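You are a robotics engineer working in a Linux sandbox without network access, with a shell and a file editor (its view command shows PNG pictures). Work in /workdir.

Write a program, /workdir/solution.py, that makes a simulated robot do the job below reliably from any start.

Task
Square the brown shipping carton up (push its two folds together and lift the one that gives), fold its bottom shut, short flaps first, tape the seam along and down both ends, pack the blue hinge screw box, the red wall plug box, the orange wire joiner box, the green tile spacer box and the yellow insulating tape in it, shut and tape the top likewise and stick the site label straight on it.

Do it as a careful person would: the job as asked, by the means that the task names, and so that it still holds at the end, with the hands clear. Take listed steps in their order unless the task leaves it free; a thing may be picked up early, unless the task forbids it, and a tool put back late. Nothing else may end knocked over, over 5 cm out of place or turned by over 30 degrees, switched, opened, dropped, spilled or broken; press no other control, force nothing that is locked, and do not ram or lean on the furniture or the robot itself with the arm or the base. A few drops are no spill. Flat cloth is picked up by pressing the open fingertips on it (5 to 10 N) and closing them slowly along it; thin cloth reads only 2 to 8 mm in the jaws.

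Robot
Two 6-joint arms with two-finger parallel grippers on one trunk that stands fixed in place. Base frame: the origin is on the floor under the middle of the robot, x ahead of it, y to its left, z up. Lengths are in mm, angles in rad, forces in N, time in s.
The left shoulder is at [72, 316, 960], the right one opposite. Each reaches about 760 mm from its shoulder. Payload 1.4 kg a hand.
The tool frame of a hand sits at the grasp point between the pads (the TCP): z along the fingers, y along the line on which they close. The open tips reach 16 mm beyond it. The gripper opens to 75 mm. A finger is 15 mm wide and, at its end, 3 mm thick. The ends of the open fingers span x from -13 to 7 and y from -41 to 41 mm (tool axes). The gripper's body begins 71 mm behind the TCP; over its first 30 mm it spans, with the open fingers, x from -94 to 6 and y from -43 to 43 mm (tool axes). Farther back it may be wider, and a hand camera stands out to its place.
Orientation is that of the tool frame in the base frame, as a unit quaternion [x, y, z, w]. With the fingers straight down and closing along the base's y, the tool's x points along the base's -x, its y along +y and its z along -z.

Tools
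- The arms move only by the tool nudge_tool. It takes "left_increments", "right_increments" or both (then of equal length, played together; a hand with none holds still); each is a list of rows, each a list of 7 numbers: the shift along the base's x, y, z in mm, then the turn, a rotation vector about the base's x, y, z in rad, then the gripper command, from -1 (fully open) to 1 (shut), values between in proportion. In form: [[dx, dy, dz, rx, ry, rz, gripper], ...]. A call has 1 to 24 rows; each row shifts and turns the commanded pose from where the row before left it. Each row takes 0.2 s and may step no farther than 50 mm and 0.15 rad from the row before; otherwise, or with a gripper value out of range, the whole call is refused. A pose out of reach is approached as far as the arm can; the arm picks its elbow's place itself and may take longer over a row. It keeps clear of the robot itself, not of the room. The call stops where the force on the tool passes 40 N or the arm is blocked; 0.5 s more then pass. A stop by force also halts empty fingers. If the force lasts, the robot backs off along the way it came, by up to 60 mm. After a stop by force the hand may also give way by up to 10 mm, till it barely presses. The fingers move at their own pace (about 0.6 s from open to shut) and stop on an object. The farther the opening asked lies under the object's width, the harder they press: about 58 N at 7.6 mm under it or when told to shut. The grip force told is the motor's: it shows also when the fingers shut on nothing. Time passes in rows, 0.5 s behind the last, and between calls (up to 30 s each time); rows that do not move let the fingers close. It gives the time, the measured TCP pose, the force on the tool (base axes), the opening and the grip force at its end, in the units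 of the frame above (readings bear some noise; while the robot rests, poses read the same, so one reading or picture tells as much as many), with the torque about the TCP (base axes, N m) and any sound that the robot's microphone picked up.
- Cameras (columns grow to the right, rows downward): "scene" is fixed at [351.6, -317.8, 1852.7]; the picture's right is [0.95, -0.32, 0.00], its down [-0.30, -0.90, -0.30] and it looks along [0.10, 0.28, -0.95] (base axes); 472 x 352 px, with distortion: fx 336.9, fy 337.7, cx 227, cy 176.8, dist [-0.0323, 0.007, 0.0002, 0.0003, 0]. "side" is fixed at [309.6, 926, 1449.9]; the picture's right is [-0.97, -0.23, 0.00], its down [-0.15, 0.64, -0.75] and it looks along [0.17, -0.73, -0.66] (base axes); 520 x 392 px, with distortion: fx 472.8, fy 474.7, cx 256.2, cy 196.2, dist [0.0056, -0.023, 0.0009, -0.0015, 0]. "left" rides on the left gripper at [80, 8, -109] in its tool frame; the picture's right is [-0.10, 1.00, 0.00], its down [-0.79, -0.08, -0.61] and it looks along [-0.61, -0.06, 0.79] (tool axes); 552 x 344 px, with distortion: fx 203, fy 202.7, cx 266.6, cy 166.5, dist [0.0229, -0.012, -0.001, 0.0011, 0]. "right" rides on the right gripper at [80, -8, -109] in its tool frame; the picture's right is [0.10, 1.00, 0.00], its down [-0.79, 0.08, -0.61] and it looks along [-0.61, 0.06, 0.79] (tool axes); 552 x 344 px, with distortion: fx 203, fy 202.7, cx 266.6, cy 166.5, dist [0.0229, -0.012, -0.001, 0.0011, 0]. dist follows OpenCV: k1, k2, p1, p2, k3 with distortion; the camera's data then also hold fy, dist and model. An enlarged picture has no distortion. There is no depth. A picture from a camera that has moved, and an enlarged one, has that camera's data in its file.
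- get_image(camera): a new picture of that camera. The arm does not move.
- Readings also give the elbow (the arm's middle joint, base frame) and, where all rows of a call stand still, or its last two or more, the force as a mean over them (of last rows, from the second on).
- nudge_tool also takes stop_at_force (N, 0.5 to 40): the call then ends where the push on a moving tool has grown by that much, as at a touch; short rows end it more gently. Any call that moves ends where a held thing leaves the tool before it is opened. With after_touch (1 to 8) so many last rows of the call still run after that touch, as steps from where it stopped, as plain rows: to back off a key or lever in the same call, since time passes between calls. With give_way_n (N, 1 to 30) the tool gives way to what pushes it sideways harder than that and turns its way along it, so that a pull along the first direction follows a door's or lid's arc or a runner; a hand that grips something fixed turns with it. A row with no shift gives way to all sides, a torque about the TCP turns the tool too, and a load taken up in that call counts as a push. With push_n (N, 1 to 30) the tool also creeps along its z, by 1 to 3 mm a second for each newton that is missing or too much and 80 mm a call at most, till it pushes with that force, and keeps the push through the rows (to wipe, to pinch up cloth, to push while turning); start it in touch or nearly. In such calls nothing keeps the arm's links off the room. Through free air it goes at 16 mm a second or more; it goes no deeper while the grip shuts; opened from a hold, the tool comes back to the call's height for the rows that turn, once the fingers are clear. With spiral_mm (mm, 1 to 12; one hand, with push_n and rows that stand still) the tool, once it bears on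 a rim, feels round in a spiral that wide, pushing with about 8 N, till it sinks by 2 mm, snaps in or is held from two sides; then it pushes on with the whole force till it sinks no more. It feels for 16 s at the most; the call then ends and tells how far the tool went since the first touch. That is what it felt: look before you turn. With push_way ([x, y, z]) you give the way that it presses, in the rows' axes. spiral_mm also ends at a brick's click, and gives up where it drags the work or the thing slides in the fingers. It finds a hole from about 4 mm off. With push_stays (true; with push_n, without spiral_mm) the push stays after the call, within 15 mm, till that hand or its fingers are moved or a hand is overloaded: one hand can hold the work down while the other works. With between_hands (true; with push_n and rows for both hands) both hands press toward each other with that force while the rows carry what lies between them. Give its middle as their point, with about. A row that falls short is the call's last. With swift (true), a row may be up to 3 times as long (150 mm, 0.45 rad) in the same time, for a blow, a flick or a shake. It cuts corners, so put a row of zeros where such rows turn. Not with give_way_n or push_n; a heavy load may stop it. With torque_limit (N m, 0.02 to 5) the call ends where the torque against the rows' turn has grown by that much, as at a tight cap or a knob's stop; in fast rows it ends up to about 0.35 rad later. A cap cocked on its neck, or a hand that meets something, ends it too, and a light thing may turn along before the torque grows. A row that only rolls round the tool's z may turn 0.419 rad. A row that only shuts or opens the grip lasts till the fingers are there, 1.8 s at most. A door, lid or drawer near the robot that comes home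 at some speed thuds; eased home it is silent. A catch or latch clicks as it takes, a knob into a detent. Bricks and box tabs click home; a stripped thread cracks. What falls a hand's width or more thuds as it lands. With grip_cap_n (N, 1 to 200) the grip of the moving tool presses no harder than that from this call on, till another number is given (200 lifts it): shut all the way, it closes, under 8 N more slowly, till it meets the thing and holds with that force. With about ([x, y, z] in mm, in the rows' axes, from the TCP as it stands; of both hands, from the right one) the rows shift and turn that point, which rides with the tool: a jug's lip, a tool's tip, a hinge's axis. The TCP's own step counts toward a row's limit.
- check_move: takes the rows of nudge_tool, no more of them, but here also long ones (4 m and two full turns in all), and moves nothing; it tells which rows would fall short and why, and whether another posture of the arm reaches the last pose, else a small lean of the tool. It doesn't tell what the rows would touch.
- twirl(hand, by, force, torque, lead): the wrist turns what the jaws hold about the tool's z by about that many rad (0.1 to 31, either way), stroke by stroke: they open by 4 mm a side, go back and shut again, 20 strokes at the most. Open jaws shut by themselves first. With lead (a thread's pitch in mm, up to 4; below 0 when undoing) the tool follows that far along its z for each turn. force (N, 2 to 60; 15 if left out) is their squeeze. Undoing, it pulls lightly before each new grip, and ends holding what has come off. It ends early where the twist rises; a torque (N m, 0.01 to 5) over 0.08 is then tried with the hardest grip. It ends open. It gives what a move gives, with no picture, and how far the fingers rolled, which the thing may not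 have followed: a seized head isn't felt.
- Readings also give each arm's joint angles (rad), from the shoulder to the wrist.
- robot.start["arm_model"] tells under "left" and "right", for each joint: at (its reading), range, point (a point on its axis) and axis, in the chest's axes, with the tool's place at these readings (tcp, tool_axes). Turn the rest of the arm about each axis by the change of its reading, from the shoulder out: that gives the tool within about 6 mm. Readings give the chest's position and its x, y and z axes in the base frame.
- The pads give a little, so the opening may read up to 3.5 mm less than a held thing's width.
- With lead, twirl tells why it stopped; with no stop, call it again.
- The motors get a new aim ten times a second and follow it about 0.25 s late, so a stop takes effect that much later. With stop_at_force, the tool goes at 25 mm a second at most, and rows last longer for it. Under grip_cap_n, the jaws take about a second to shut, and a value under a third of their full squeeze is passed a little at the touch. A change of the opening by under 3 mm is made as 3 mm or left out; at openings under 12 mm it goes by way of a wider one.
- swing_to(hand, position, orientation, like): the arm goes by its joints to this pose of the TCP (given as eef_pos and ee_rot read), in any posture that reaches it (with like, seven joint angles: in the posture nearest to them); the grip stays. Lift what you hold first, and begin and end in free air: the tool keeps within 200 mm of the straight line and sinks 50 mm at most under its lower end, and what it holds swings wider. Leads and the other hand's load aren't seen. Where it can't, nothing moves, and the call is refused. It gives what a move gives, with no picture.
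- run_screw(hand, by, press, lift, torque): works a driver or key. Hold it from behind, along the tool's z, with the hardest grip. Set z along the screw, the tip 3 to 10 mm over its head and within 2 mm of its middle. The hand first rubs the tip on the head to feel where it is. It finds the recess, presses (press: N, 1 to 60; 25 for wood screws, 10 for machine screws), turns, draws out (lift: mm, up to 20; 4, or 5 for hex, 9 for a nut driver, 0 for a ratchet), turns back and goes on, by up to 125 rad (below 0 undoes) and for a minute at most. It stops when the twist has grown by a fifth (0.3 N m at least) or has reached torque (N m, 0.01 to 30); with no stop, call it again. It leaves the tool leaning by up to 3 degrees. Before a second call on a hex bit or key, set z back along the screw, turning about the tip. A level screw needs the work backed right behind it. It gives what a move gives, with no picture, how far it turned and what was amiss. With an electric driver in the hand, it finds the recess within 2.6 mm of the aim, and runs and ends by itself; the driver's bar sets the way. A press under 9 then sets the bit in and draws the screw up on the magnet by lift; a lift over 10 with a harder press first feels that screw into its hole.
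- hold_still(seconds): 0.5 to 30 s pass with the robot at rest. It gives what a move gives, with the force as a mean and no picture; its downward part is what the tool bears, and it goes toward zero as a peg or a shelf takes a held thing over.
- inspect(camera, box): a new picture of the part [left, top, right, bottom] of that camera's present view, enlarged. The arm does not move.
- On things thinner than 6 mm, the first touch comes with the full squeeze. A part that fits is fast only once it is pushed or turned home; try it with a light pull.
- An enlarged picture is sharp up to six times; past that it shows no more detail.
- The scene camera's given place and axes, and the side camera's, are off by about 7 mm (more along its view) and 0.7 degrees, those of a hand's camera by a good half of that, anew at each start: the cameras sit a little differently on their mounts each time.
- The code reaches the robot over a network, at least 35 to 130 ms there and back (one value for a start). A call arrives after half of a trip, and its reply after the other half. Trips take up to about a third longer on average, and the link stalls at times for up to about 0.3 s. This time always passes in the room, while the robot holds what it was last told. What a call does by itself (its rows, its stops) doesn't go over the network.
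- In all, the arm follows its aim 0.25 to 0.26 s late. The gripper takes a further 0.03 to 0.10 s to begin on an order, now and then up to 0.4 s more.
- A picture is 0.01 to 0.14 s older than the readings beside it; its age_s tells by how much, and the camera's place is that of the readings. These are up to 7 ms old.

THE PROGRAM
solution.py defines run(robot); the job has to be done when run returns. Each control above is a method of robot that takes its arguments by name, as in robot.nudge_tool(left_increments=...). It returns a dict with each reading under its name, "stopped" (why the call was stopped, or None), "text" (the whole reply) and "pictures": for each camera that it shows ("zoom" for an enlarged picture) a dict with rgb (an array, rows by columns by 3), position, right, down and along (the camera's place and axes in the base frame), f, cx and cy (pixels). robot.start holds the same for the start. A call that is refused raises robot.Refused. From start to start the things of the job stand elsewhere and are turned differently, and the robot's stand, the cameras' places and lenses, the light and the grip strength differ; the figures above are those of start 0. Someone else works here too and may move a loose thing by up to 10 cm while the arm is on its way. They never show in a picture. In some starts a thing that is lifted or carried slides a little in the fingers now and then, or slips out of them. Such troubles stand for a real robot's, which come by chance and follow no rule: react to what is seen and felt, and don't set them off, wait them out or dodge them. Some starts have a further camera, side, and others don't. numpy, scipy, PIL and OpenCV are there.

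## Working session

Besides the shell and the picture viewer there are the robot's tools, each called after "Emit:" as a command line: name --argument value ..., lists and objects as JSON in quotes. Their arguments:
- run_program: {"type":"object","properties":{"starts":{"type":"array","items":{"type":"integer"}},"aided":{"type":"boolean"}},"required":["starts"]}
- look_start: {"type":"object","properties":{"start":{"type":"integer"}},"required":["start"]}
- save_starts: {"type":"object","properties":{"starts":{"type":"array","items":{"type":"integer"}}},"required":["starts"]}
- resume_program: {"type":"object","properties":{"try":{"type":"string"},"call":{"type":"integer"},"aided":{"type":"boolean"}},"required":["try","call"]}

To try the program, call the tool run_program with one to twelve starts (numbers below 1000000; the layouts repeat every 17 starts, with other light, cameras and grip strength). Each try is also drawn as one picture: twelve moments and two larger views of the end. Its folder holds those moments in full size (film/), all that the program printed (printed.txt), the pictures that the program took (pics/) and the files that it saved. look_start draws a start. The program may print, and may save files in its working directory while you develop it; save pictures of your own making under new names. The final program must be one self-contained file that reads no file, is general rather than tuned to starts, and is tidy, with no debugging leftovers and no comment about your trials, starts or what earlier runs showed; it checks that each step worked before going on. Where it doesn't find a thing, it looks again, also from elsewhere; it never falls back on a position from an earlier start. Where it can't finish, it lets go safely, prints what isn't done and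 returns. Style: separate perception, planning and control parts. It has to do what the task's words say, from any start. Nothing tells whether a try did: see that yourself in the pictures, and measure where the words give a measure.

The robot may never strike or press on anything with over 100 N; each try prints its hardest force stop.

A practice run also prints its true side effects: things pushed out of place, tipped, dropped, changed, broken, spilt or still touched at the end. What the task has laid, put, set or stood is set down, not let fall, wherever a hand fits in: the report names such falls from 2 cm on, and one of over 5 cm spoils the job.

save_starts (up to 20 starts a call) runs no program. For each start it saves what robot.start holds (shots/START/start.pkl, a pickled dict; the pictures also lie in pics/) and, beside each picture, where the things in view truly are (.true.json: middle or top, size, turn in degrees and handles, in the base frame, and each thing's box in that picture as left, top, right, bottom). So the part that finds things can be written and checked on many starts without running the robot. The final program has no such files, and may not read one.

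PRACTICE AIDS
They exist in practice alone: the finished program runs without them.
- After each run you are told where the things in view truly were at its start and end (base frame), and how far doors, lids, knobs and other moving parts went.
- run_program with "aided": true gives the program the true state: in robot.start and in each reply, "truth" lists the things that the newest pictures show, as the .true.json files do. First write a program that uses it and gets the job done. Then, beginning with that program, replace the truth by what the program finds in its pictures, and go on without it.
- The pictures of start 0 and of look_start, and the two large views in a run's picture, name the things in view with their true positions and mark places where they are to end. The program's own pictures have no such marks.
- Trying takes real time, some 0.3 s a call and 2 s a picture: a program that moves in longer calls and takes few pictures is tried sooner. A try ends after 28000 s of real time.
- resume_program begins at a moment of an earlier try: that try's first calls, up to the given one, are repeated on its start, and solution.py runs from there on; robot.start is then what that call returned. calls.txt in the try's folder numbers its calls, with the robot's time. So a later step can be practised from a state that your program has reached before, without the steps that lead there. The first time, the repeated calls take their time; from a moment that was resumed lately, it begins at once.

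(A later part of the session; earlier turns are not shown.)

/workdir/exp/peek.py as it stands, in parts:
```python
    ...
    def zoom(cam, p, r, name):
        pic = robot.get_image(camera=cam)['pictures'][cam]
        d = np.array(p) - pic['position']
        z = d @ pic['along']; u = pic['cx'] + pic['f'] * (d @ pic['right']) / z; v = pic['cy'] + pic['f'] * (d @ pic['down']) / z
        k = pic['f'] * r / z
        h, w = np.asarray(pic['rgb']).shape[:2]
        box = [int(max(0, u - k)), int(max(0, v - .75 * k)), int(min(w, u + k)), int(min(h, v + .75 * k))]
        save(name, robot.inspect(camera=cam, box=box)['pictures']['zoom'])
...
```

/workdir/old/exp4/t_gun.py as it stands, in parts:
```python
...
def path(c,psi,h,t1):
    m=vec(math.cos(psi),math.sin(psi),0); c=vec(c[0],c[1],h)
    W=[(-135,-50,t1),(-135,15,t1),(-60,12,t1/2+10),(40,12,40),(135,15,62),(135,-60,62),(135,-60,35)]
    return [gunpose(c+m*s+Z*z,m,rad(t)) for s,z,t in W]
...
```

Emit:
run_program --starts '[149,150,151,152,153,154,155,156,157,158,159,160]'

```text
start 149: the program ran to its end; ended at 1193 s after 881 calls; force stops 0; side effects: none; picture: runs/114_start149/film.png
truly, at the start (base frame, mm): brown shipping carton middle [370.0, 0.0, 742.0], turned -90.0 degrees; blue hinge screw box middle [246.0, 322.0, 759.0], turned -175.0 degrees; brown shipping carton inside top [325.0, 0.0, 828.0], turned -90.0 degrees; red wall plug box middle [274.0, 216.0, 760.0], turned -159.0 degrees; orange wire joiner box middle [346.0, 375.0, 758.0], turned 93.0 degrees; green tile spacer box middle [393.0, 260.0, 757.0], turned -102.0 degrees; yellow insulating tape middle [517.0, 308.0, 749.0], turned -164.0 degrees; site label middle [290.0, -515.0, 815.0], turned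 -90.0 degrees; brown shipping carton back bottom flap middle [276.0, -170.0, 752.0], turned to 0.0 degrees (shut 90.0, open 0.0); brown shipping carton back wall middle [370.0, -170.0, 752.0], turned to 178.0 degrees (shut 90.0, open 0.0); brown shipping carton right bottom flap middle [280.0, -205.0, 745.0], turned to -0.0 degrees (shut 90.0, open 0.0); brown shipping carton front bottom flap middle [276.0, 0.0, 742.0], turned to 0.0 degrees (shut 90.0, open 0.0); brown shipping carton right wall middle [370.0, -205.0, 745.0], turned to 2.0 degrees (shut 90.0, open 0.0); brown shipping carton left bottom flap middle [280.0, 35.0, 749.0], turned to 0.0 degrees (shut 90.0, open 0.0); brown shipping carton left wall middle [370.0, 35.0, 749.0], turned to 2.0 degrees (shut 90.0, open 0.0); brown shipping carton back top flap middle [464.0, -170.0, 752.0], turned to 0.0 degrees (shut 90.0, open 0.0)
truly, at the end (base frame, mm): brown shipping carton middle [523.0, -13.0, 792.0], turned -89.0 degrees; blue hinge screw box middle [490.0, -81.0, 766.0], turned 89.0 degrees; brown shipping carton inside top [436.0, -14.0, 748.0], turned -89.0 degrees; red wall plug box middle [412.0, -82.0, 767.0], turned 88.0 degrees; orange wire joiner box middle [482.0, 14.0, 764.0], turned 84.0 degrees; green tile spacer box middle [403.0, 24.0, 764.0], turned -92.0 degrees; yellow insulating tape middle [453.0, -73.0, 796.0], turned 172.0 degrees; site label middle [393.0, -14.0, 845.0], turned -1.0 degrees; label feeder middle [316.0, -515.0, 777.0], turned -90.0 degrees; red tape gun middle [396.0, -380.0, 769.0], turned 2.0 degrees
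truly, parts that move: brown shipping carton back bottom flap turns from 90 (shut) to 0 (open) degrees: 0 at the start, -12.5 to 90.3 on the way, 90 at the end; brown shipping carton back wall turns from 90 (shut) to 0 (open) degrees: 178 at the start, 45 to 178 on the way, 89.7 at the end; brown shipping carton right bottom flap turns from 90 (shut) to 0 (open) degrees: -0 at the start, -0 to 120 on the way, 89.7 at the end; brown shipping carton front bottom flap turns from 90 (shut) to 0 (open) degrees: 0 at the start, -0.1 to 90.3 on the way, 90 at the end; brown shipping carton right wall turns from 90 (shut) to 0 (open) degrees: 2 at the start, 2 to 135 on the way, 90.3 at the end; brown shipping carton left bottom flap turns from 90 (shut) to 0 (open) degrees: 0 at the start, -0.4 to 120.7 on the way, 89.7 at the end; brown shipping carton left wall turns from 90 (shut) to 0 (open) degrees: 2 at the start, 2 to 90.3 on the way, 90.3 at the end; brown shipping carton back top flap turns from 90 (shut) to 0 (open) degrees: 0 at the start, -1.5 to 90.3 on the way, 90 at the end

start 150: the program ran to its end; ended at 1102 s after 852 calls; force stops 0; side effects: none; picture: runs/114_start150/film.png
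truly, at the start (base frame, mm): brown shipping carton middle [393.0, -15.0, 742.0], turned -82.0 degrees; blue hinge screw box middle [431.0, 293.0, 759.0], turned 123.0 degrees; brown shipping carton inside top [349.0, -21.0, 828.0], turned -82.0 degrees; red wall plug box middle [434.0, 170.0, 760.0], turned -9.0 degrees; orange wire joiner box middle [330.0, 293.0, 758.0], turned 76.0 degrees; green tile spacer box middle [567.0, 261.0, 757.0], turned -98.0 degrees; yellow insulating tape middle [699.0, 267.0, 749.0], turned 84.0 degrees; site label middle [354.0, -528.0, 815.0], turned -120.0 degrees; brown shipping carton back bottom flap middle [324.0, -196.0, 752.0], turned to 0.0 degrees (shut 90.0, open 0.0); brown shipping carton back wall middle [417.0, -183.0, 752.0], turned to 178.0 degrees (shut 90.0, open 0.0); brown shipping carton front bottom flap middle [300.0, -28.0, 742.0], turned to 0.0 degrees (shut 90.0, open 0.0); brown shipping carton left bottom flap middle [299.0, 7.0, 749.0], turned to 0.0 degrees (shut 90.0, open 0.0); brown shipping carton left wall middle [388.0, 20.0, 749.0], turned to 2.0 degrees (shut 90.0, open 0.0); brown shipping carton left top flap middle [477.0, 32.0, 749.0], turned to 0.0 degrees (shut 90.0, open 0.0); brown shipping carton back top flap middle [509.0, -170.0, 752.0], turned to 0.0 degrees (shut 90.0, open 0.0); brown shipping carton right top flap middle [510.0, -205.0, 745.0], turned to -0.0 degrees (shut 90.0, open 0.0)
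truly, at the end (base frame, mm): brown shipping carton middle [527.0, -9.0, 792.0], turned -91.0 degrees; blue hinge screw box middle [486.0, -77.0, 766.0], turned 89.0 degrees; brown shipping carton inside top [440.0, -8.0, 748.0], turned -91.0 degrees; red wall plug box middle [412.0, -77.0, 767.0], turned -87.0 degrees; orange wire joiner box middle [491.0, 15.0, 764.0], turned 80.0 degrees; green tile spacer box middle [415.0, 20.0, 764.0], turned -91.0 degrees; yellow insulating tape middle [450.0, -74.0, 796.0], turned 3.0 degrees; site label middle [399.0, -15.0, 845.0], turned -1.0 degrees; label feeder middle [376.0, -541.0, 777.0], turned -119.0 degrees; red tape gun middle [452.0, -367.0, 769.0], turned -1.0 degrees
truly, parts that move: brown shipping carton back bottom flap turns from 90 (shut) to 0 (open) degrees: 0 at the start, -13.6 to 90.3 on the way, 90 at the end; brown shipping carton back wall turns from 90 (shut) to 0 (open) degrees: 178 at the start, 45 to 178 on the way, 92 at the end; brown shipping carton front bottom flap turns from 90 (shut) to 0 (open) degrees: 0 at the start, -2.2 to 90.3 on the way, 90 at the end; brown shipping carton left bottom flap turns from 90 (shut) to 0 (open) degrees: 0 at the start, 0 to 120.5 on the way, 89.7 at the end; brown shipping carton left wall turns from 90 (shut) to 0 (open) degrees: 2 at the start, 2 to 90.1 on the way, 88 at the end; brown shipping carton left top flap turns from 90 (shut) to 0 (open) degrees: 0 at the start, 0 to 122.2 on the way, 89.9 at the end; brown shipping carton back top flap turns from 90 (shut) to 0 (open) degrees: 0 at the start, -1.7 to 90.3 on the way, 90.2 at the end; brown shipping carton right top flap turns from 90 (shut) to 0 (open) degrees: -0 at the start, -1.3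 to 111.5 on the way, 89.9 at the end

start 151: the program ran to its end; ended at 1172 s after 846 calls; force stops 0; side effects: none; picture: runs/114_start151/film.png
truly, at the start (base frame, mm): brown shipping carton middle [404.0, -20.0, 742.0], turned -103.0 degrees; blue hinge screw box middle [299.0, 359.0, 759.0], turned 53.0 degrees; brown shipping carton inside top [361.0, -10.0, 828.0], turned -103.0 degrees; red wall plug box middle [407.0, 364.0, 760.0], turned -74.0 degrees; orange wire joiner box middle [536.0, 200.0, 758.0], turned 97.0 degrees; green tile spacer box middle [339.0, 230.0, 757.0], turned 58.0 degrees; yellow insulating tape middle [555.0, 367.0, 749.0], turned -28.0 degrees; site label middle [403.0, -553.0, 815.0], turned -109.0 degrees; label feeder middle [428.0, -561.0, 777.0], turned -109.0 degrees; brown shipping carton right wall middle [360.0, -220.0, 745.0], turned to 2.0 degrees (shut 90.0, open 0.0); brown shipping carton right bottom flap middle [272.0, -200.0, 745.0], turned to -0.0 degrees (shut 90.0, open 0.0); brown shipping carton right top flap middle [447.0, -240.0, 745.0], turned to -0.0 degrees (shut 90.0, open 0.0); red tape gun middle [523.0, -356.0, 769.0], turned 0.0 degrees; brown shipping carton back wall middle [367.0, -186.0, 752.0], turned to 178.0 degrees (shut 90.0, open 0.0); brown shipping carton back bottom flap middle [276.0, -165.0, 752.0], turned to 0.0 degrees (shut 90.0, open 0.0); brown shipping carton back top flap middle [459.0, -206.0, 752.0], turned to 0.0 degrees (shut 90.0, open 0.0)
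truly, at the end (base frame, mm): brown shipping carton middle [521.0, -8.0, 792.0], turned -89.0 degrees; blue hinge screw box middle [485.0, -78.0, 766.0], turned -90.0 degrees; brown shipping carton inside top [435.0, -10.0, 748.0], turned -89.0 degrees; red wall plug box middle [407.0, -76.0, 767.0], turned -88.0 degrees; orange wire joiner box middle [482.0, 15.0, 764.0], turned -95.0 degrees; green tile spacer box middle [402.0, 16.0, 764.0], turned -90.0 degrees; yellow insulating tape middle [449.0, -71.0, 796.0], turned -37.0 degrees; site label middle [394.0, -16.0, 845.0], turned 1.0 degrees; label feeder middle [428.0, -561.0, 777.0], turned -109.0 degrees; red tape gun middle [520.0, -364.0, 769.0], turned 1.0 degrees
truly, parts that move: brown shipping carton right wall turns from 90 (shut) to 0 (open) degrees: 2 at the start, 2 to 135 on the way, 88.6 at the end; brown shipping carton right bottom flap turns from 90 (shut) to 0 (open) degrees: -0 at the start, -0 to 122 on the way, 89.7 at the end; brown shipping carton right top flap turns from 90 (shut) to 0 (open) degrees: -0 at the start, -1.3 to 111.4 on the way, 89.8 at the end; brown shipping carton back wall turns from 90 (shut) to 0 (open) degrees: 178 at the start, 45 to 178 on the way, 91.4 at the end; brown shipping carton back bottom flap turns from 90 (shut) to 0 (open) degrees: 0 at the start, -14.4 to 90.3 on the way, 90 at the end; brown shipping carton back top flap turns from 90 (shut) to 0 (open) degrees: 0 at the start, -0.7 to 90.3 on the way, 90.1 at the end; brown shipping carton left bottom flap turns from 90 (shut) to 0 (open) degrees: 0 at the start, 0 to 122.1 on the way, 89.7 at the end; brown shipping carton left wall turns from 90 (shut) to 0 (open) degrees: 2 at the start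, 2 to 89.7 on the way, 88.6 at the end

start 152: the program ran to its end; ended at 1156 s after 883 calls; force stops 0; side effects: none; picture: runs/114_start152/film.png
truly, at the start (base frame, mm): brown shipping carton middle [520.0, 50.0, 742.0], turned -90.0 degrees; blue hinge screw box middle [462.0, 410.0, 759.0], turned 132.0 degrees; brown shipping carton inside top [475.0, 50.0, 828.0], turned -90.0 degrees; red wall plug box middle [440.0, 245.0, 760.0], turned -2.0 degrees; orange wire joiner box middle [567.0, 318.0, 758.0], turned 176.0 degrees; green tile spacer box middle [672.0, 232.0, 757.0], turned 41.0 degrees; yellow insulating tape middle [634.0, 423.0, 749.0], turned -103.0 degrees; site label middle [440.0, -465.0, 815.0], turned -90.0 degrees; brown shipping carton back bottom flap middle [426.0, -120.0, 752.0], turned to 0.0 degrees (shut 90.0, open 0.0); brown shipping carton right bottom flap middle [430.0, -155.0, 745.0], turned to -0.0 degrees (shut 90.0, open 0.0); brown shipping carton front bottom flap middle [426.0, 50.0, 742.0], turned to 0.0 degrees (shut 90.0, open 0.0); brown shipping carton left bottom flap middle [430.0, 85.0, 749.0], turned to 0.0 degrees (shut 90.0, open 0.0); brown shipping carton back wall middle [520.0, -120.0, 752.0], turned to 178.0 degrees (shut 90.0, open 0.0); brown shipping carton left wall middle [520.0, 85.0, 749.0], turned to 2.0 degrees (shut 90.0, open 0.0); brown shipping carton back top flap middle [614.0, -120.0, 752.0], turned to 0.0 degrees (shut 90.0, open 0.0); brown shipping carton front top flap middle [614.0, 50.0, 742.0], turned to 0.0 degrees (shut 90.0, open 0.0)
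truly, at the end (base frame, mm): brown shipping carton middle [519.0, -8.0, 792.0], turned -90.0 degrees; blue hinge screw box middle [478.0, -79.0, 766.0], turned 88.0 degrees; brown shipping carton inside top [432.0, -8.0, 748.0], turned -90.0 degrees; red wall plug box middle [401.0, -79.0, 767.0], turned -89.0 degrees; orange wire joiner box middle [480.0, 16.0, 764.0], turned 85.0 degrees; green tile spacer box middle [401.0, 19.0, 764.0], turned -91.0 degrees; yellow insulating tape middle [444.0, -70.0, 796.0], turned -174.0 degrees; site label middle [393.0, -10.0, 845.0], turned -1.0 degrees; label feeder middle [466.0, -465.0, 777.0], turned -90.0 degrees
truly, parts that move: brown shipping carton back bottom flap turns from 90 (shut) to 0 (open) degrees: 0 at the start, -13.3 to 90.3 on the way, 90 at the end; brown shipping carton right bottom flap turns from 90 (shut) to 0 (open) degrees: -0 at the start, -0 to 121 on the way, 89.7 at the end; brown shipping carton front bottom flap turns from 90 (shut) to 0 (open) degrees: 0 at the start, -0.1 to 90.3 on the way, 90 at the end; brown shipping carton left bottom flap turns from 90 (shut) to 0 (open) degrees: 0 at the start, 0 to 121.7 on the way, 89.7 at the end; brown shipping carton back wall turns from 90 (shut) to 0 (open) degrees: 178 at the start, 45 to 178 on the way, 91.7 at the end; brown shipping carton left wall turns from 90 (shut) to 0 (open) degrees: 2 at the start, 2 to 89.7 on the way, 88.3 at the end; brown shipping carton back top flap turns from 90 (shut) to 0 (open) degrees: 0 at the start, -1.2 to 90.3 on the way, 90.2 at the end; brown shipping carton front top flap turns from 90 (shut) to 0 (open) degrees: 0 at the start, -9.3 to 90.3 on the way, 90.2 at the end

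start 153: the program ran to its end; ended at 1183 s after 856 calls; force stops 0; side effects: none; picture: runs/114_start153/film.png
truly, at the start (base frame, mm): brown shipping carton middle [520.0, 100.0, 742.0], turned -90.0 degrees; blue hinge screw box middle [398.0, 312.0, 759.0], turned 68.0 degrees; brown shipping carton inside top [475.0, 100.0, 828.0], turned -90.0 degrees; red wall plug box middle [418.0, 500.0, 760.0], turned -6.0 degrees; orange wire joiner box middle [703.0, 355.0, 758.0], turned -160.0 degrees; green tile spacer box middle [525.0, 311.0, 757.0], turned -90.0 degrees; yellow insulating tape middle [632.0, 482.0, 749.0], turned -110.0 degrees; site label middle [440.0, -415.0, 815.0], turned -90.0 degrees; brown shipping carton back bottom flap middle [426.0, -70.0, 752.0], turned to 0.0 degrees (shut 90.0, open 0.0); brown shipping carton right bottom flap middle [430.0, -105.0, 745.0], turned to -0.0 degrees (shut 90.0, open 0.0); brown shipping carton front bottom flap middle [426.0, 100.0, 742.0], turned to 0.0 degrees (shut 90.0, open 0.0); brown shipping carton left bottom flap middle [430.0, 135.0, 749.0], turned to 0.0 degrees (shut 90.0, open 0.0); brown shipping carton back wall middle [520.0, -70.0, 752.0], turned to 178.0 degrees (shut 90.0, open 0.0); brown shipping carton left wall middle [520.0, 135.0, 749.0], turned to 2.0 degrees (shut 90.0, open 0.0); brown shipping carton back top flap middle [614.0, -70.0, 752.0], turned to 0.0 degrees (shut 90.0, open 0.0); brown shipping carton front top flap middle [614.0, 100.0, 742.0], turned to 0.0 degrees (shut 90.0, open 0.0)
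truly, at the end (base frame, mm): brown shipping carton middle [519.0, -13.0, 792.0], turned -90.0 degrees; blue hinge screw box middle [481.0, -85.0, 766.0], turned -92.0 degrees; brown shipping carton inside top [432.0, -13.0, 748.0], turned -90.0 degrees; red wall plug box middle [405.0, -83.0, 767.0], turned -91.0 degrees; orange wire joiner box middle [480.0, 12.0, 764.0], turned 83.0 degrees; green tile spacer box middle [399.0, 17.0, 764.0], turned 89.0 degrees; yellow insulating tape middle [445.0, -75.0, 796.0], turned 158.0 degrees; site label middle [391.0, -13.0, 845.0], turned 2.0 degrees; label feeder middle [466.0, -415.0, 777.0], turned -90.0 degrees
truly, parts that move: brown shipping carton back bottom flap turns from 90 (shut) to 0 (open) degrees: 0 at the start, -11.8 to 90.3 on the way, 90 at the end; brown shipping carton right bottom flap turns from 90 (shut) to 0 (open) degrees: -0 at the start, -0 to 119.8 on the way, 89.7 at the end; brown shipping carton front bottom flap turns from 90 (shut) to 0 (open) degrees: 0 at the start, -0.1 to 90.3 on the way, 90 at the end; brown shipping carton left bottom flap turns from 90 (shut) to 0 (open) degrees: 0 at the start, -0.2 to 117.6 on the way, 89.7 at the end; brown shipping carton back wall turns from 90 (shut) to 0 (open) degrees: 178 at the start, 45 to 178 on the way, 90.4 at the end; brown shipping carton left wall turns from 90 (shut) to 0 (open) degrees: 2 at the start, 2 to 89.7 on the way, 89.6 at the end; brown shipping carton back top flap turns from 90 (shut) to 0 (open) degrees: 0 at the start, -0.8 to 90.3 on the way, 90.1 at the end; brown shipping carton front top flap turns from 90 (shut) to 0 (open) degrees: 0 at the start, -9.1 to 90.3 on the way, 90.1 at the end

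start 154: the program ran to its end; ended at 1181 s after 913 calls; force stops 0; side effects: none; picture: runs/114_start154/film.png
truly, at the start (base frame, mm): brown shipping carton middle [470.0, 50.0, 742.0], turned -90.0 degrees; blue hinge screw box middle [350.0, 421.0, 759.0], turned -91.0 degrees; brown shipping carton inside top [425.0, 50.0, 828.0], turned -90.0 degrees; red wall plug box middle [390.0, 245.0, 760.0], turned -2.0 degrees; orange wire joiner box middle [492.0, 441.0, 758.0], turned -33.0 degrees; green tile spacer box middle [606.0, 247.0, 757.0], turned 48.0 degrees; yellow insulating tape middle [635.0, 362.0, 749.0], turned -11.0 degrees; site label middle [390.0, -465.0, 815.0], turned -90.0 degrees; brown shipping carton back bottom flap middle [376.0, -120.0, 752.0], turned to 0.0 degrees (shut 90.0, open 0.0); brown shipping carton front bottom flap middle [376.0, 50.0, 742.0], turned to 0.0 degrees (shut 90.0, open 0.0); brown shipping carton left bottom flap middle [380.0, 85.0, 749.0], turned to 0.0 degrees (shut 90.0, open 0.0); brown shipping carton back wall middle [470.0, -120.0, 752.0], turned to 178.0 degrees (shut 90.0, open 0.0); brown shipping carton left wall middle [470.0, 85.0, 749.0], turned to 2.0 degrees (shut 90.0, open 0.0); brown shipping carton back top flap middle [564.0, -120.0, 752.0], turned to 0.0 degrees (shut 90.0, open 0.0); brown shipping carton front top flap middle [564.0, 50.0, 742.0], turned to 0.0 degrees (shut 90.0, open 0.0); brown shipping carton left top flap middle [560.0, 85.0, 749.0], turned to 0.0 degrees (shut 90.0, open 0.0)
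truly, at the end (base frame, mm): brown shipping carton middle [530.0, -7.0, 792.0], turned -91.0 degrees; blue hinge screw box middle [493.0, -78.0, 766.0], turned 89.0 degrees; brown shipping carton inside top [443.0, -5.0, 748.0], turned -91.0 degrees; red wall plug box middle [415.0, -77.0, 767.0], turned -90.0 degrees; orange wire joiner box middle [494.0, 17.0, 764.0], turned -93.0 degrees; green tile spacer box middle [413.0, 21.0, 764.0], turned -90.0 degrees; yellow insulating tape middle [454.0, -71.0, 796.0], turned -76.0 degrees; site label middle [405.0, -12.0, 845.0], turned -2.0 degrees; label feeder middle [416.0, -465.0, 777.0], turned -90.0 degrees; red tape gun middle [500.0, -332.0, 769.0], turned 3.0 degrees
truly, parts that move: brown shipping carton back bottom flap turns from 90 (shut) to 0 (open) degrees: 0 at the start, -13.7 to 90.3 on the way, 90 at the end; brown shipping carton front bottom flap turns from 90 (shut) to 0 (open) degrees: 0 at the start, -0.1 to 90.3 on the way, 90 at the end; brown shipping carton left bottom flap turns from 90 (shut) to 0 (open) degrees: 0 at the start, -0.8 to 121.5 on the way, 89.7 at the end; brown shipping carton back wall turns from 90 (shut) to 0 (open) degrees: 178 at the start, 45 to 178 on the way, 92.2 at the end; brown shipping carton left wall turns from 90 (shut) to 0 (open) degrees: 2 at the start, 2 to 90.3 on the way, 87.8 at the end; brown shipping carton back top flap turns from 90 (shut) to 0 (open) degrees: 0 at the start, -1.4 to 90.3 on the way, 90.2 at the end; brown shipping carton front top flap turns from 90 (shut) to 0 (open) degrees: 0 at the start, -7.9 to 90.3 on the way, 90.1 at the end; brown shipping carton left top flap turns from 90 (shut) to 0 (open) degrees: 0 at the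 start, 0 to 120.9 on the way, 90 at the end

start 155: the program ran to its end; ended at 1144 s after 884 calls; force stops 0; side effects: none; picture: runs/114_start155/film.png
truly, at the start (base frame, mm): blue hinge screw box middle [431.0, 344.0, 759.0], turned 139.0 degrees; brown shipping carton inside top [421.0, 15.0, 828.0], turned -100.0 degrees; red wall plug box middle [298.0, 207.0, 760.0], turned 111.0 degrees; orange wire joiner box middle [410.0, 226.0, 758.0], turned 11.0 degrees; green tile spacer box middle [541.0, 203.0, 757.0], turned -175.0 degrees; yellow insulating tape middle [597.0, 290.0, 749.0], turned 1.0 degrees; site label middle [363.0, -529.0, 815.0], turned -84.0 degrees; brown shipping carton back bottom flap middle [343.0, -143.0, 752.0], turned to 0.0 degrees (shut 90.0, open 0.0); brown shipping carton left bottom flap middle [383.0, 58.0, 749.0], turned to 0.0 degrees (shut 90.0, open 0.0); brown shipping carton right bottom flap middle [340.0, -179.0, 745.0], turned to -0.0 degrees (shut 90.0, open 0.0); brown shipping carton front bottom flap middle [373.0, 24.0, 742.0], turned to 0.0 degrees (shut 90.0, open 0.0); brown shipping carton left wall middle [471.0, 42.0, 749.0], turned to 2.0 degrees (shut 90.0, open 0.0); brown shipping carton back wall middle [435.0, -160.0, 752.0], turned to 178.0 degrees (shut 90.0, open 0.0); brown shipping carton right wall middle [429.0, -195.0, 745.0], turned to 2.0 degrees (shut 90.0, open 0.0); brown shipping carton left top flap middle [560.0, 26.0, 749.0], turned to 0.0 degrees (shut 90.0, open 0.0); brown shipping carton back top flap middle [527.0, -177.0, 752.0], turned to 0.0 degrees (shut 90.0, open 0.0)
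truly, at the end (base frame, mm): brown shipping carton middle [523.0, -7.0, 792.0], turned -89.0 degrees; blue hinge screw box middle [486.0, -76.0, 766.0], turned 91.0 degrees; brown shipping carton inside top [437.0, -8.0, 748.0], turned -89.0 degrees; red wall plug box middle [409.0, -77.0, 767.0], turned 91.0 degrees; orange wire joiner box middle [484.0, 20.0, 764.0], turned -87.0 degrees; green tile spacer box middle [403.0, 20.0, 764.0], turned 91.0 degrees; yellow insulating tape middle [448.0, -70.0, 796.0], turned -93.0 degrees; site label middle [395.0, -12.0, 845.0], turned 0.0 degrees; label feeder middle [389.0, -526.0, 777.0], turned -84.0 degrees; red tape gun middle [426.0, -362.0, 769.0], turned -6.0 degrees
truly, parts that move: brown shipping carton back bottom flap turns from 90 (shut) to 0 (open) degrees: 0 at the start, -14.3 to 90.3 on the way, 90 at the end; brown shipping carton left bottom flap turns from 90 (shut) to 0 (open) degrees: 0 at the start, 0 to 120.2 on the way, 89.7 at the end; brown shipping carton right bottom flap turns from 90 (shut) to 0 (open) degrees: -0 at the start, -0 to 121.2 on the way, 89.7 at the end; brown shipping carton front bottom flap turns from 90 (shut) to 0 (open) degrees: 0 at the start, -0.1 to 90.3 on the way, 90 at the end; brown shipping carton left wall turns from 90 (shut) to 0 (open) degrees: 2 at the start, 2 to 90.2 on the way, 88.2 at the end; brown shipping carton back wall turns from 90 (shut) to 0 (open) degrees: 178 at the start, 45 to 178 on the way, 91.8 at the end; brown shipping carton right wall turns from 90 (shut) to 0 (open) degrees: 2 at the start, 2 to 135 on the way, 88.2 at the end; brown shipping carton left top flap turns from 90 (shut) to 0 (open) degrees: 0 at the start, 0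 to 118.4 on the way, 89.9 at the end

start 156: the program ran to its end; ended at 1155 s after 864 calls; force stops 0; side effects: none; picture: runs/114_start156/film.png
truly, at the start (base frame, mm): brown shipping carton middle [405.0, -25.0, 742.0], turned -73.0 degrees; blue hinge screw box middle [632.0, 261.0, 759.0], turned 175.0 degrees; brown shipping carton inside top [362.0, -38.0, 828.0], turned -73.0 degrees; red wall plug box middle [317.0, 290.0, 760.0], turned 79.0 degrees; orange wire joiner box middle [416.0, 284.0, 758.0], turned -32.0 degrees; green tile spacer box middle [428.0, 179.0, 757.0], turned 72.0 degrees; yellow insulating tape middle [677.0, 352.0, 749.0], turned 29.0 degrees; site label middle [512.0, -556.0, 815.0], turned -129.0 degrees; brown shipping carton front bottom flap middle [315.0, -53.0, 742.0], turned to 0.0 degrees (shut 90.0, open 0.0); brown shipping carton back bottom flap middle [366.0, -215.0, 752.0], turned to 0.0 degrees (shut 90.0, open 0.0); brown shipping carton left bottom flap middle [309.0, -18.0, 749.0], turned to 0.0 degrees (shut 90.0, open 0.0); brown shipping carton right bottom flap middle [380.0, -247.0, 745.0], turned to -0.0 degrees (shut 90.0, open 0.0); brown shipping carton back wall middle [455.0, -187.0, 752.0], turned to 178.0 degrees (shut 90.0, open 0.0); brown shipping carton left wall middle [395.0, 8.0, 749.0], turned to 2.0 degrees (shut 90.0, open 0.0); brown shipping carton right wall middle [466.0, -221.0, 745.0], turned to 2.0 degrees (shut 90.0, open 0.0); brown shipping carton left top flap middle [481.0, 35.0, 749.0], turned to 0.0 degrees (shut 90.0, open 0.0)
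truly, at the end (base frame, mm): brown shipping carton middle [520.0, -5.0, 792.0], turned -91.0 degrees; blue hinge screw box middle [480.0, -68.0, 766.0], turned 89.0 degrees; brown shipping carton inside top [433.0, -4.0, 748.0], turned -91.0 degrees; red wall plug box middle [403.0, -69.0, 767.0], turned 92.0 degrees; orange wire joiner box middle [480.0, 23.0, 764.0], turned -90.0 degrees; green tile spacer box middle [405.0, 30.0, 764.0], turned -91.0 degrees; yellow insulating tape middle [444.0, -64.0, 796.0], turned -39.0 degrees; site label middle [395.0, -8.0, 845.0], turned -1.0 degrees; label feeder middle [532.0, -573.0, 777.0], turned -129.0 degrees; red tape gun middle [542.0, -392.0, 769.0], turned 9.0 degrees
truly, parts that move: brown shipping carton front bottom flap turns from 90 (shut) to 0 (open) degrees: 0 at the start, -0.3 to 90.3 on the way, 90 at the end; brown shipping carton back bottom flap turns from 90 (shut) to 0 (open) degrees: 0 at the start, -13.9 to 90.3 on the way, 90 at the end; brown shipping carton left bottom flap turns from 90 (shut) to 0 (open) degrees: 0 at the start, -0.4 to 117.1 on the way, 89.7 at the end; brown shipping carton right bottom flap turns from 90 (shut) to 0 (open) degrees: -0 at the start, -0 to 121.3 on the way, 89.7 at the end; brown shipping carton back wall turns from 90 (shut) to 0 (open) degrees: 178 at the start, 45 to 178 on the way, 91.5 at the end; brown shipping carton left wall turns from 90 (shut) to 0 (open) degrees: 2 at the start, 2 to 90.4 on the way, 88.5 at the end; brown shipping carton right wall turns from 90 (shut) to 0 (open) degrees: 2 at the start, 2 to 135 on the way, 88.5 at the end; brown shipping carton left top flap turns from 90 (shut) to 0 (open) degrees: 0 at the start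, 0 to 121.2 on the way, 89.8 at the end

start 157: the program ran to its end; ended at 1152 s after 877 calls; force stops 0; side effects: none; picture: runs/114_start157/film.png
truly, at the start (base frame, mm): brown shipping carton middle [499.0, 107.0, 742.0], turned -83.0 degrees; blue hinge screw box middle [369.0, 294.0, 759.0], turned 110.0 degrees; brown shipping carton inside top [455.0, 101.0, 828.0], turned -83.0 degrees; red wall plug box middle [479.0, 466.0, 760.0], turned 114.0 degrees; orange wire joiner box middle [537.0, 361.0, 758.0], turned -15.0 degrees; green tile spacer box middle [357.0, 452.0, 757.0], turned -69.0 degrees; yellow insulating tape middle [637.0, 421.0, 749.0], turned -110.0 degrees; site label middle [426.0, -443.0, 815.0], turned -72.0 degrees; label feeder middle [451.0, -435.0, 777.0], turned -72.0 degrees; brown shipping carton right bottom flap middle [436.0, -108.0, 745.0], turned to -0.0 degrees (shut 90.0, open 0.0); red tape gun middle [564.0, -235.0, 769.0], turned -2.0 degrees; brown shipping carton back bottom flap middle [428.0, -74.0, 752.0], turned to 0.0 degrees (shut 90.0, open 0.0); brown shipping carton back wall middle [521.0, -62.0, 752.0], turned to 178.0 degrees (shut 90.0, open 0.0)
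truly, at the end (base frame, mm): brown shipping carton middle [519.0, -11.0, 792.0], turned -89.0 degrees; blue hinge screw box middle [479.0, -83.0, 766.0], turned 89.0 degrees; red wall plug box middle [406.0, -72.0, 767.0], turned 91.0 degrees; orange wire joiner box middle [480.0, 13.0, 764.0], turned -98.0 degrees; green tile spacer box middle [400.0, 28.0, 764.0], turned -89.0 degrees; yellow insulating tape middle [445.0, -71.0, 796.0], turned 158.0 degrees; site label middle [395.0, -18.0, 845.0], turned 1.0 degrees; label feeder middle [451.0, -435.0, 777.0], turned -72.0 degrees
truly, parts that move: brown shipping carton right bottom flap turns from 90 (shut) to 0 (open) degrees: -0 at the start, -0 to 121.2 on the way, 89.7 at the end; brown shipping carton back bottom flap turns from 90 (shut) to 0 (open) degrees: 0 at the start, -13.3 to 90.3 on the way, 90 at the end; brown shipping carton back wall turns from 90 (shut) to 0 (open) degrees: 178 at the start, 45 to 178 on the way, 90.6 at the end; brown shipping carton left bottom flap turns from 90 (shut) to 0 (open) degrees: 0 at the start, 0 to 118.7 on the way, 89.7 at the end; brown shipping carton left wall turns from 90 (shut) to 0 (open) degrees: 2 at the start, 2 to 89.7 on the way, 89.4 at the end; brown shipping carton front bottom flap turns from 90 (shut) to 0 (open) degrees: 0 at the start, -1.6 to 90.3 on the way, 90 at the end; brown shipping carton left top flap turns from 90 (shut) to 0 (open) degrees: 0 at the start, 0 to 121.6 on the way, 90 at the end; brown shipping carton front top flap turns from 90 (shut) to 0 (open) degrees: 0 at the start, -8.4 to 90.3 on the way, 90.2 at the end

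start 158: the program ran to its end; ended at 1274 s after 962 calls; force stops 0; side effects: none; picture: runs/114_start158/film.png
truly, at the start (base frame, mm): brown shipping carton middle [370.0, 0.0, 742.0], turned -90.0 degrees; blue hinge screw box middle [293.0, 357.0, 759.0], turned 36.0 degrees; brown shipping carton inside top [325.0, 0.0, 828.0], turned -90.0 degrees; red wall plug box middle [255.0, 186.0, 760.0], turned 117.0 degrees; orange wire joiner box middle [459.0, 380.0, 758.0], turned -22.0 degrees; green tile spacer box middle [366.0, 179.0, 757.0], turned -135.0 degrees; yellow insulating tape middle [540.0, 229.0, 749.0], turned -3.0 degrees; site label middle [290.0, -515.0, 815.0], turned -90.0 degrees; label feeder middle [316.0, -515.0, 777.0], turned -90.0 degrees; red tape gun middle [394.0, -391.0, 769.0], turned 2.0 degrees; brown shipping carton left bottom flap middle [280.0, 35.0, 749.0], turned to 0.0 degrees (shut 90.0, open 0.0); brown shipping carton left wall middle [370.0, 35.0, 749.0], turned to 2.0 degrees (shut 90.0, open 0.0); brown shipping carton front bottom flap middle [276.0, 0.0, 742.0], turned to 0.0 degrees (shut 90.0, open 0.0); brown shipping carton left top flap middle [460.0, 35.0, 749.0], turned to 0.0 degrees (shut 90.0, open 0.0); brown shipping carton right bottom flap middle [280.0, -205.0, 745.0], turned to -0.0 degrees (shut 90.0, open 0.0); brown shipping carton right wall middle [370.0, -205.0, 745.0], turned to 2.0 degrees (shut 90.0, open 0.0)
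truly, at the end (base frame, mm): brown shipping carton middle [514.0, -10.0, 792.0], turned -89.0 degrees; blue hinge screw box middle [481.0, -80.0, 766.0], turned -89.0 degrees; brown shipping carton inside top [428.0, -12.0, 748.0], turned -89.0 degrees; red wall plug box middle [401.0, -78.0, 767.0], turned 92.0 degrees; orange wire joiner box middle [476.0, 16.0, 764.0], turned -96.0 degrees; green tile spacer box middle [400.0, 18.0, 764.0], turned 91.0 degrees; yellow insulating tape middle [440.0, -72.0, 796.0], turned -52.0 degrees; site label middle [385.0, -17.0, 846.0], turned 7.0 degrees; label feeder middle [316.0, -515.0, 777.0], turned -90.0 degrees; red tape gun middle [390.0, -375.0, 769.0], turned 3.0 degrees
truly, parts that move: brown shipping carton left bottom flap turns from 90 (shut) to 0 (open) degrees: 0 at the start, -0.1 to 121.6 on the way, 89.7 at the end; brown shipping carton left wall turns from 90 (shut) to 0 (open) degrees: 2 at the start, 2 to 90 on the way, 87.9 at the end; brown shipping carton front bottom flap turns from 90 (shut) to 0 (open) degrees: 0 at the start, -0.7 to 90.3 on the way, 90 at the end; brown shipping carton left top flap turns from 90 (shut) to 0 (open) degrees: 0 at the start, 0 to 120 on the way, 89.8 at the end; brown shipping carton right bottom flap turns from 90 (shut) to 0 (open) degrees: -0 at the start, -0 to 121.9 on the way, 89.7 at the end; brown shipping carton right wall turns from 90 (shut) to 0 (open) degrees: 2 at the start, 2 to 135 on the way, 87.9 at the end; brown shipping carton back bottom flap turns from 90 (shut) to 0 (open) degrees: 0 at the start, -14.6 to 90.3 on the way, 90 at the end; brown shipping carton back wall turns from 90 (shut) to 0 (open) degrees: 178 at the start,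 45 to 178 on the way, 92.1 at the end

start 159: the program ran to its end; ended at 1263 s after 990 calls; force stops 0; side effects: none; picture: runs/114_start159/film.png
truly, at the start (base frame, mm): brown shipping carton middle [381.0, 43.0, 742.0], turned -83.0 degrees; blue hinge screw box middle [375.0, 400.0, 759.0], turned -103.0 degrees; brown shipping carton inside top [337.0, 38.0, 828.0], turned -83.0 degrees; red wall plug box middle [339.0, 281.0, 760.0], turned -111.0 degrees; orange wire joiner box middle [573.0, 176.0, 758.0], turned 96.0 degrees; green tile spacer box middle [454.0, 230.0, 757.0], turned 12.0 degrees; yellow insulating tape middle [524.0, 382.0, 749.0], turned 116.0 degrees; site label middle [334.0, -505.0, 815.0], turned -113.0 degrees; brown shipping carton back bottom flap middle [308.0, -137.0, 752.0], turned to 0.0 degrees (shut 90.0, open 0.0); brown shipping carton front bottom flap middle [288.0, 32.0, 742.0], turned to 0.0 degrees (shut 90.0, open 0.0); brown shipping carton left bottom flap middle [288.0, 67.0, 749.0], turned to 0.0 degrees (shut 90.0, open 0.0); brown shipping carton back wall middle [401.0, -126.0, 752.0], turned to 178.0 degrees (shut 90.0, open 0.0); brown shipping carton left wall middle [377.0, 78.0, 749.0], turned to 2.0 degrees (shut 90.0, open 0.0); brown shipping carton back top flap middle [495.0, -114.0, 752.0], turned to 0.0 degrees (shut 90.0, open 0.0); brown shipping carton front top flap middle [474.0, 54.0, 742.0], turned to 0.0 degrees (shut 90.0, open 0.0); brown shipping carton left top flap middle [466.0, 89.0, 749.0], turned to 0.0 degrees (shut 90.0, open 0.0)
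truly, at the end (base frame, mm): brown shipping carton middle [519.0, -12.0, 792.0], turned -92.0 degrees; blue hinge screw box middle [474.0, -85.0, 766.0], turned 88.0 degrees; brown shipping carton inside top [433.0, -10.0, 748.0], turned -92.0 degrees; red wall plug box middle [402.0, -76.0, 767.0], turned 86.0 degrees; orange wire joiner box middle [484.0, 13.0, 764.0], turned -98.0 degrees; green tile spacer box middle [403.0, 20.0, 764.0], turned -91.0 degrees; yellow insulating tape middle [439.0, -73.0, 796.0], turned 104.0 degrees; site label middle [391.0, -10.0, 846.0], turned 3.0 degrees; label feeder middle [358.0, -515.0, 777.0], turned -113.0 degrees; red tape gun middle [450.0, -351.0, 769.0], turned 1.0 degrees
truly, parts that move: brown shipping carton back bottom flap turns from 90 (shut) to 0 (open) degrees: 0 at the start, -12.4 to 90.3 on the way, 90 at the end; brown shipping carton front bottom flap turns from 90 (shut) to 0 (open) degrees: 0 at the start, -0.1 to 90.3 on the way, 90 at the end; brown shipping carton left bottom flap turns from 90 (shut) to 0 (open) degrees: 0 at the start, 0 to 120.6 on the way, 89.7 at the end; brown shipping carton back wall turns from 90 (shut) to 0 (open) degrees: 178 at the start, 45 to 178 on the way, 92.3 at the end; brown shipping carton left wall turns from 90 (shut) to 0 (open) degrees: 2 at the start, 2 to 89.6 on the way, 87.7 at the end; brown shipping carton back top flap turns from 90 (shut) to 0 (open) degrees: 0 at the start, -1.3 to 90.3 on the way, 90.1 at the end; brown shipping carton front top flap turns from 90 (shut) to 0 (open) degrees: 0 at the start, -9.5 to 90.3 on the way, 90.1 at the end; brown shipping carton left top flap turns from 90 (shut) to 0 (open) degrees: 0 at the start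, 0 to 120.4 on the way, 89.9 at the end

start 160: the program ran to its end; ended at 1177 s after 917 calls; force stops 0; side effects: none; picture: runs/114_start160/film.png
truly, at the start (base frame, mm): brown shipping carton middle [463.0, 18.0, 742.0], turned -107.0 degrees; blue hinge screw box middle [353.0, 404.0, 759.0], turned 166.0 degrees; brown shipping carton inside top [421.0, 31.0, 828.0], turned -107.0 degrees; red wall plug box middle [424.0, 232.0, 760.0], turned -176.0 degrees; orange wire joiner box middle [457.0, 330.0, 758.0], turned 107.0 degrees; green tile spacer box middle [617.0, 207.0, 757.0], turned -137.0 degrees; yellow insulating tape middle [557.0, 375.0, 749.0], turned -154.0 degrees; site label middle [349.0, -523.0, 815.0], turned -104.0 degrees; brown shipping carton back bottom flap middle [324.0, -117.0, 752.0], turned to 0.0 degrees (shut 90.0, open 0.0); brown shipping carton front bottom flap middle [373.0, 46.0, 742.0], turned to 0.0 degrees (shut 90.0, open 0.0); brown shipping carton back wall middle [413.0, -144.0, 752.0], turned to 178.0 degrees (shut 90.0, open 0.0); brown shipping carton left bottom flap middle [387.0, 78.0, 749.0], turned to 0.0 degrees (shut 90.0, open 0.0); brown shipping carton left wall middle [473.0, 52.0, 749.0], turned to 2.0 degrees (shut 90.0, open 0.0); brown shipping carton back top flap middle [503.0, -172.0, 752.0], turned to 0.0 degrees (shut 90.0, open 0.0); brown shipping carton front top flap middle [553.0, -9.0, 742.0], turned to 0.0 degrees (shut 90.0, open 0.0); brown shipping carton left top flap middle [559.0, 25.0, 749.0], turned to 0.0 degrees (shut 90.0, open 0.0)
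truly, at the end (base frame, mm): brown shipping carton middle [515.0, -13.0, 792.0], turned -88.0 degrees; blue hinge screw box middle [475.0, -79.0, 766.0], turned 89.0 degrees; brown shipping carton inside top [428.0, -16.0, 748.0], turned -88.0 degrees; red wall plug box middle [402.0, -89.0, 767.0], turned 89.0 degrees; orange wire joiner box middle [470.0, 15.0, 765.0], turned 89.0 degrees; green tile spacer box middle [404.0, 3.0, 763.0], turned 89.0 degrees; yellow insulating tape middle [441.0, -73.0, 796.0], turned 117.0 degrees; site label middle [393.0, -17.0, 845.0], turned 1.0 degrees; label feeder middle [374.0, -529.0, 777.0], turned -104.0 degrees; red tape gun middle [496.0, -367.0, 769.0], turned -5.0 degrees
truly, parts that move: brown shipping carton back bottom flap turns from 90 (shut) to 0 (open) degrees: 0 at the start, -12.8 to 90.3 on the way, 90 at the end; brown shipping carton front bottom flap turns from 90 (shut) to 0 (open) degrees: 0 at the start, -1.5 to 90.3 on the way, 90 at the end; brown shipping carton back wall turns from 90 (shut) to 0 (open) degrees: 178 at the start, 45 to 178 on the way, 90.6 at the end; brown shipping carton left bottom flap turns from 90 (shut) to 0 (open) degrees: 0 at the start, -0.3 to 120 on the way, 89.7 at the end; brown shipping carton left wall turns from 90 (shut) to 0 (open) degrees: 2 at the start, 2 to 89.4 on the way, 89.4 at the end; brown shipping carton back top flap turns from 90 (shut) to 0 (open) degrees: 0 at the start, -1.8 to 90.3 on the way, 90.1 at the end; brown shipping carton front top flap turns from 90 (shut) to 0 (open) degrees: 0 at the start, -7.5 to 90.3 on the way, 90.1 at the end; brown shipping carton left top flap turns from 90 (shut) to 0 (open) degrees: 0 at the start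, 0 to 119.4 on the way, 89.8 at the end
```

```bash
cd /workdir && cat runs/114_start*/printed.txt | head; for s in 158 159; do ls runs/114_start$s/pics | grep png | tail -9 | tr '\n' ' '; echo; done; cat cs.py; python3 - <<'EOF'
import glob,cv2,numpy as np,os,json
ims=[]
for d in sorted(glob.glob('/workdir/runs/114_start*')):
    z=sorted(f for f in glob.glob(d+'/pics/*zoom.png'))
    im=cv2.resize(cv2.imread(z[-1]),(400,298)); cv2.putText(im,d[-3:]+' '+os.path.basename(z[-1]),(3,16),0,0.5,(0,255,255),1); ims.append(im)
if os.path.exists('/workdir/v/a.png'): os.remove('/workdir/v/a.png')
cv2.imwrite('/workdir/v/a.png',np.vstack([np.hstack(ims[i:i+4]) for i in range(0,12,4)]))
EOF
```

```text
931_zoom.png 932_zoom.png 936_zoom.png 937_zoom.png 940_zoom.png 945_zoom.png 946_zoom.png 949_right.png 974_zoom.png 
955_right.png 960_zoom.png 961_zoom.png 964_zoom.png 965_zoom.png 968_zoom.png 974_zoom.png 975_zoom.png 978_right.png 
import sys,cv2,numpy as np
d=sys.argv[1]; fs=sys.argv[3:]; cols=int(sys.argv[2]); W=480;H=360
ims=[]
for f in fs:
    im=cv2.imread(d+'/'+f+'.png'); k=min(W/im.shape[1],H/im.shape[0]); im=cv2.resize(im,None,fx=k,fy=k,interpolation=cv2.INTER_AREA)
    g=min(2.0,230/np.percentile(im,99.5)); im=(255*np.clip(im*g/255,0,1)**0.8).astype(np.uint8)
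    o=np.zeros((H,W,3),np.uint8); o[:im.shape[0],:im.shape[1]]=im[:H,:W]; cv2.putText(o,f,(4,14),0,0.5,(0,255,255),1); ims.append(o)
while len(ims)%cols: ims.append(ims[0]*0)
cv2.imwrite('/workdir/v/a.png',np.vstack([np.hstack(ims[i:i+cols]) for i in range(0,len(ims),cols)]))
```

View /workdir/v/a.png

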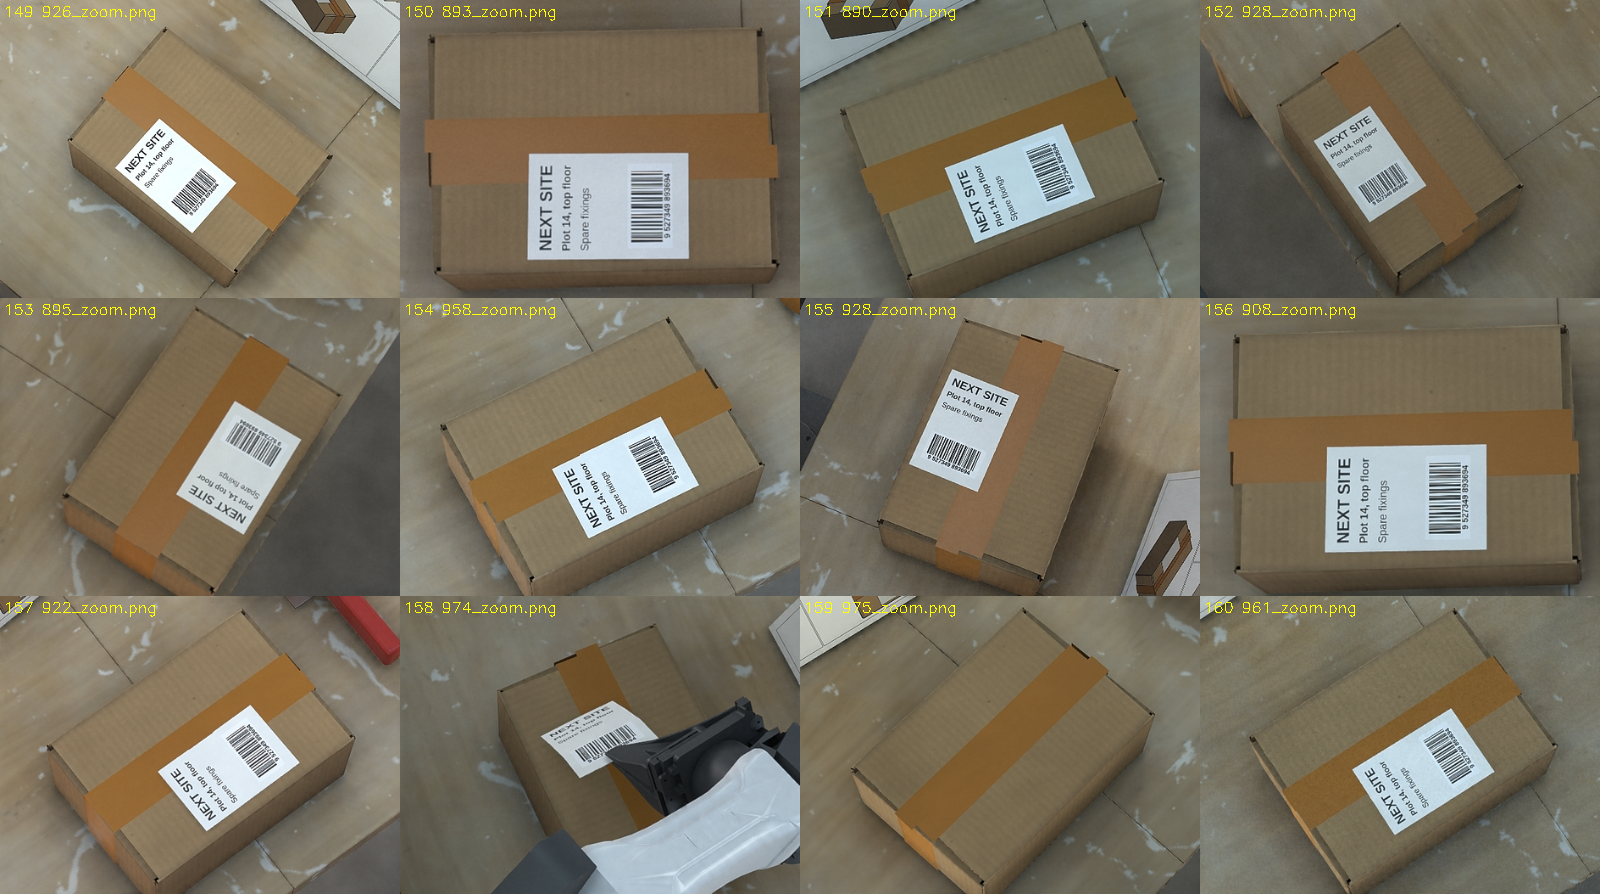

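```bash
cd /workdir && python3 - <<'EOF'
import glob,cv2,numpy as np,os,json
ims=[]
for s in (158,159):
    d='/workdir/runs/114_start%d'%s
    z=sorted(glob.glob(d+'/pics/*.png'),key=lambda f:int(os.path.basename(f).split('_')[0]))
    print([os.path.basename(f) for f in z[-7:]])
    zz=[f for f in z if 'zoom' in f]
    for f in (zz[-4],zz[-3],zz[-1]):
        im=cv2.resize(cv2.imread(f),(533,398)); cv2.putText(im,d[-3:]+' '+os.path.basename(f),(3,16),0,0.5,(0,255,255),1); ims.append(im)
os.remove('/workdir/v/a.png')
cv2.imwrite('/workdir/v/a.png',np.vstack([np.hstack(ims[i:i+3]) for i in range(0,6,3)]))
EOF
tail -62 runs/114_start158/calls.txt | cut -c1-150
```

```text
['945_zoom.png', '946_zoom.png', '949_right.png', '974_zoom.png', '1006_zoom.png', '1007_zoom.png', '1012_right.png']
['974_zoom.png', '975_zoom.png', '978_right.png', '1001_zoom.png', '1035_zoom.png', '1036_zoom.png', '1041_right.png']
901 1202.8 s nudge_tool
902 1203.0 s check_move
903 1203.8 s nudge_tool
904 1203.9 s check_move
905 1205.3 s nudge_tool
906 1205.4 s check_move
907 1208.4 s nudge_tool
908 1208.6 s check_move
909 1212.0 s nudge_tool
910 1213.8 s check_move
911 1217.4 s nudge_tool
912 1217.5 s check_move
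913 1218.3 s nudge_tool
914 1218.5 s check_move
915 1219.3 s nudge_tool
916 1219.4 s check_move
917 1220.3 s nudge_tool
918 1220.4 s inspect
919 1220.9 s check_move
920 1221.8 s nudge_tool
921 1221.9 s check_move
922 1222.7 s nudge_tool
923 1222.8 s check_move
924 1223.6 s nudge_tool
925 1223.8 s check_move
926 1227.2 s nudge_tool
927 1227.4 s check_move
928 1231.0 s nudge_tool
929 1231.1 s check_move
930 1236.2 s nudge_tool
931 1236.3 s check_move
932 1238.3 s nudge_tool
933 1238.4 s check_move
934 1239.9 s nudge_tool
935 1240.0 s check_move
936 1244.0 s nudge_tool
937 1244.2 s check_move
938 1245.4 s nudge_tool
939 1245.5 s check_move
940 1250.9 s nudge_tool
941 1251.0 s check_move
942 1253.5 s nudge_tool
943 1253.6 s check_move
944 1254.7 s nudge_tool
945 1254.9 s check_move
946 1259.0 s nudge_tool
947 1259.2 s check_move
948 1262.4 s nudge_tool
949 1262.5 s inspect
950 1262.9 s inspect
951 1263.0 s check_move
952 1264.3 s nudge_tool
953 1264.4 s check_move
954 1266.8 s nudge_tool
955 1267.0 s get_image
956 1269.2 s hold_still
957 1269.3 s check_move
958 1270.1 s nudge_tool
959 1270.2 s check_move
960 1271.1 s nudge_tool
961 1271.2 s check_move
962 1273.4 s nudge_tool
```

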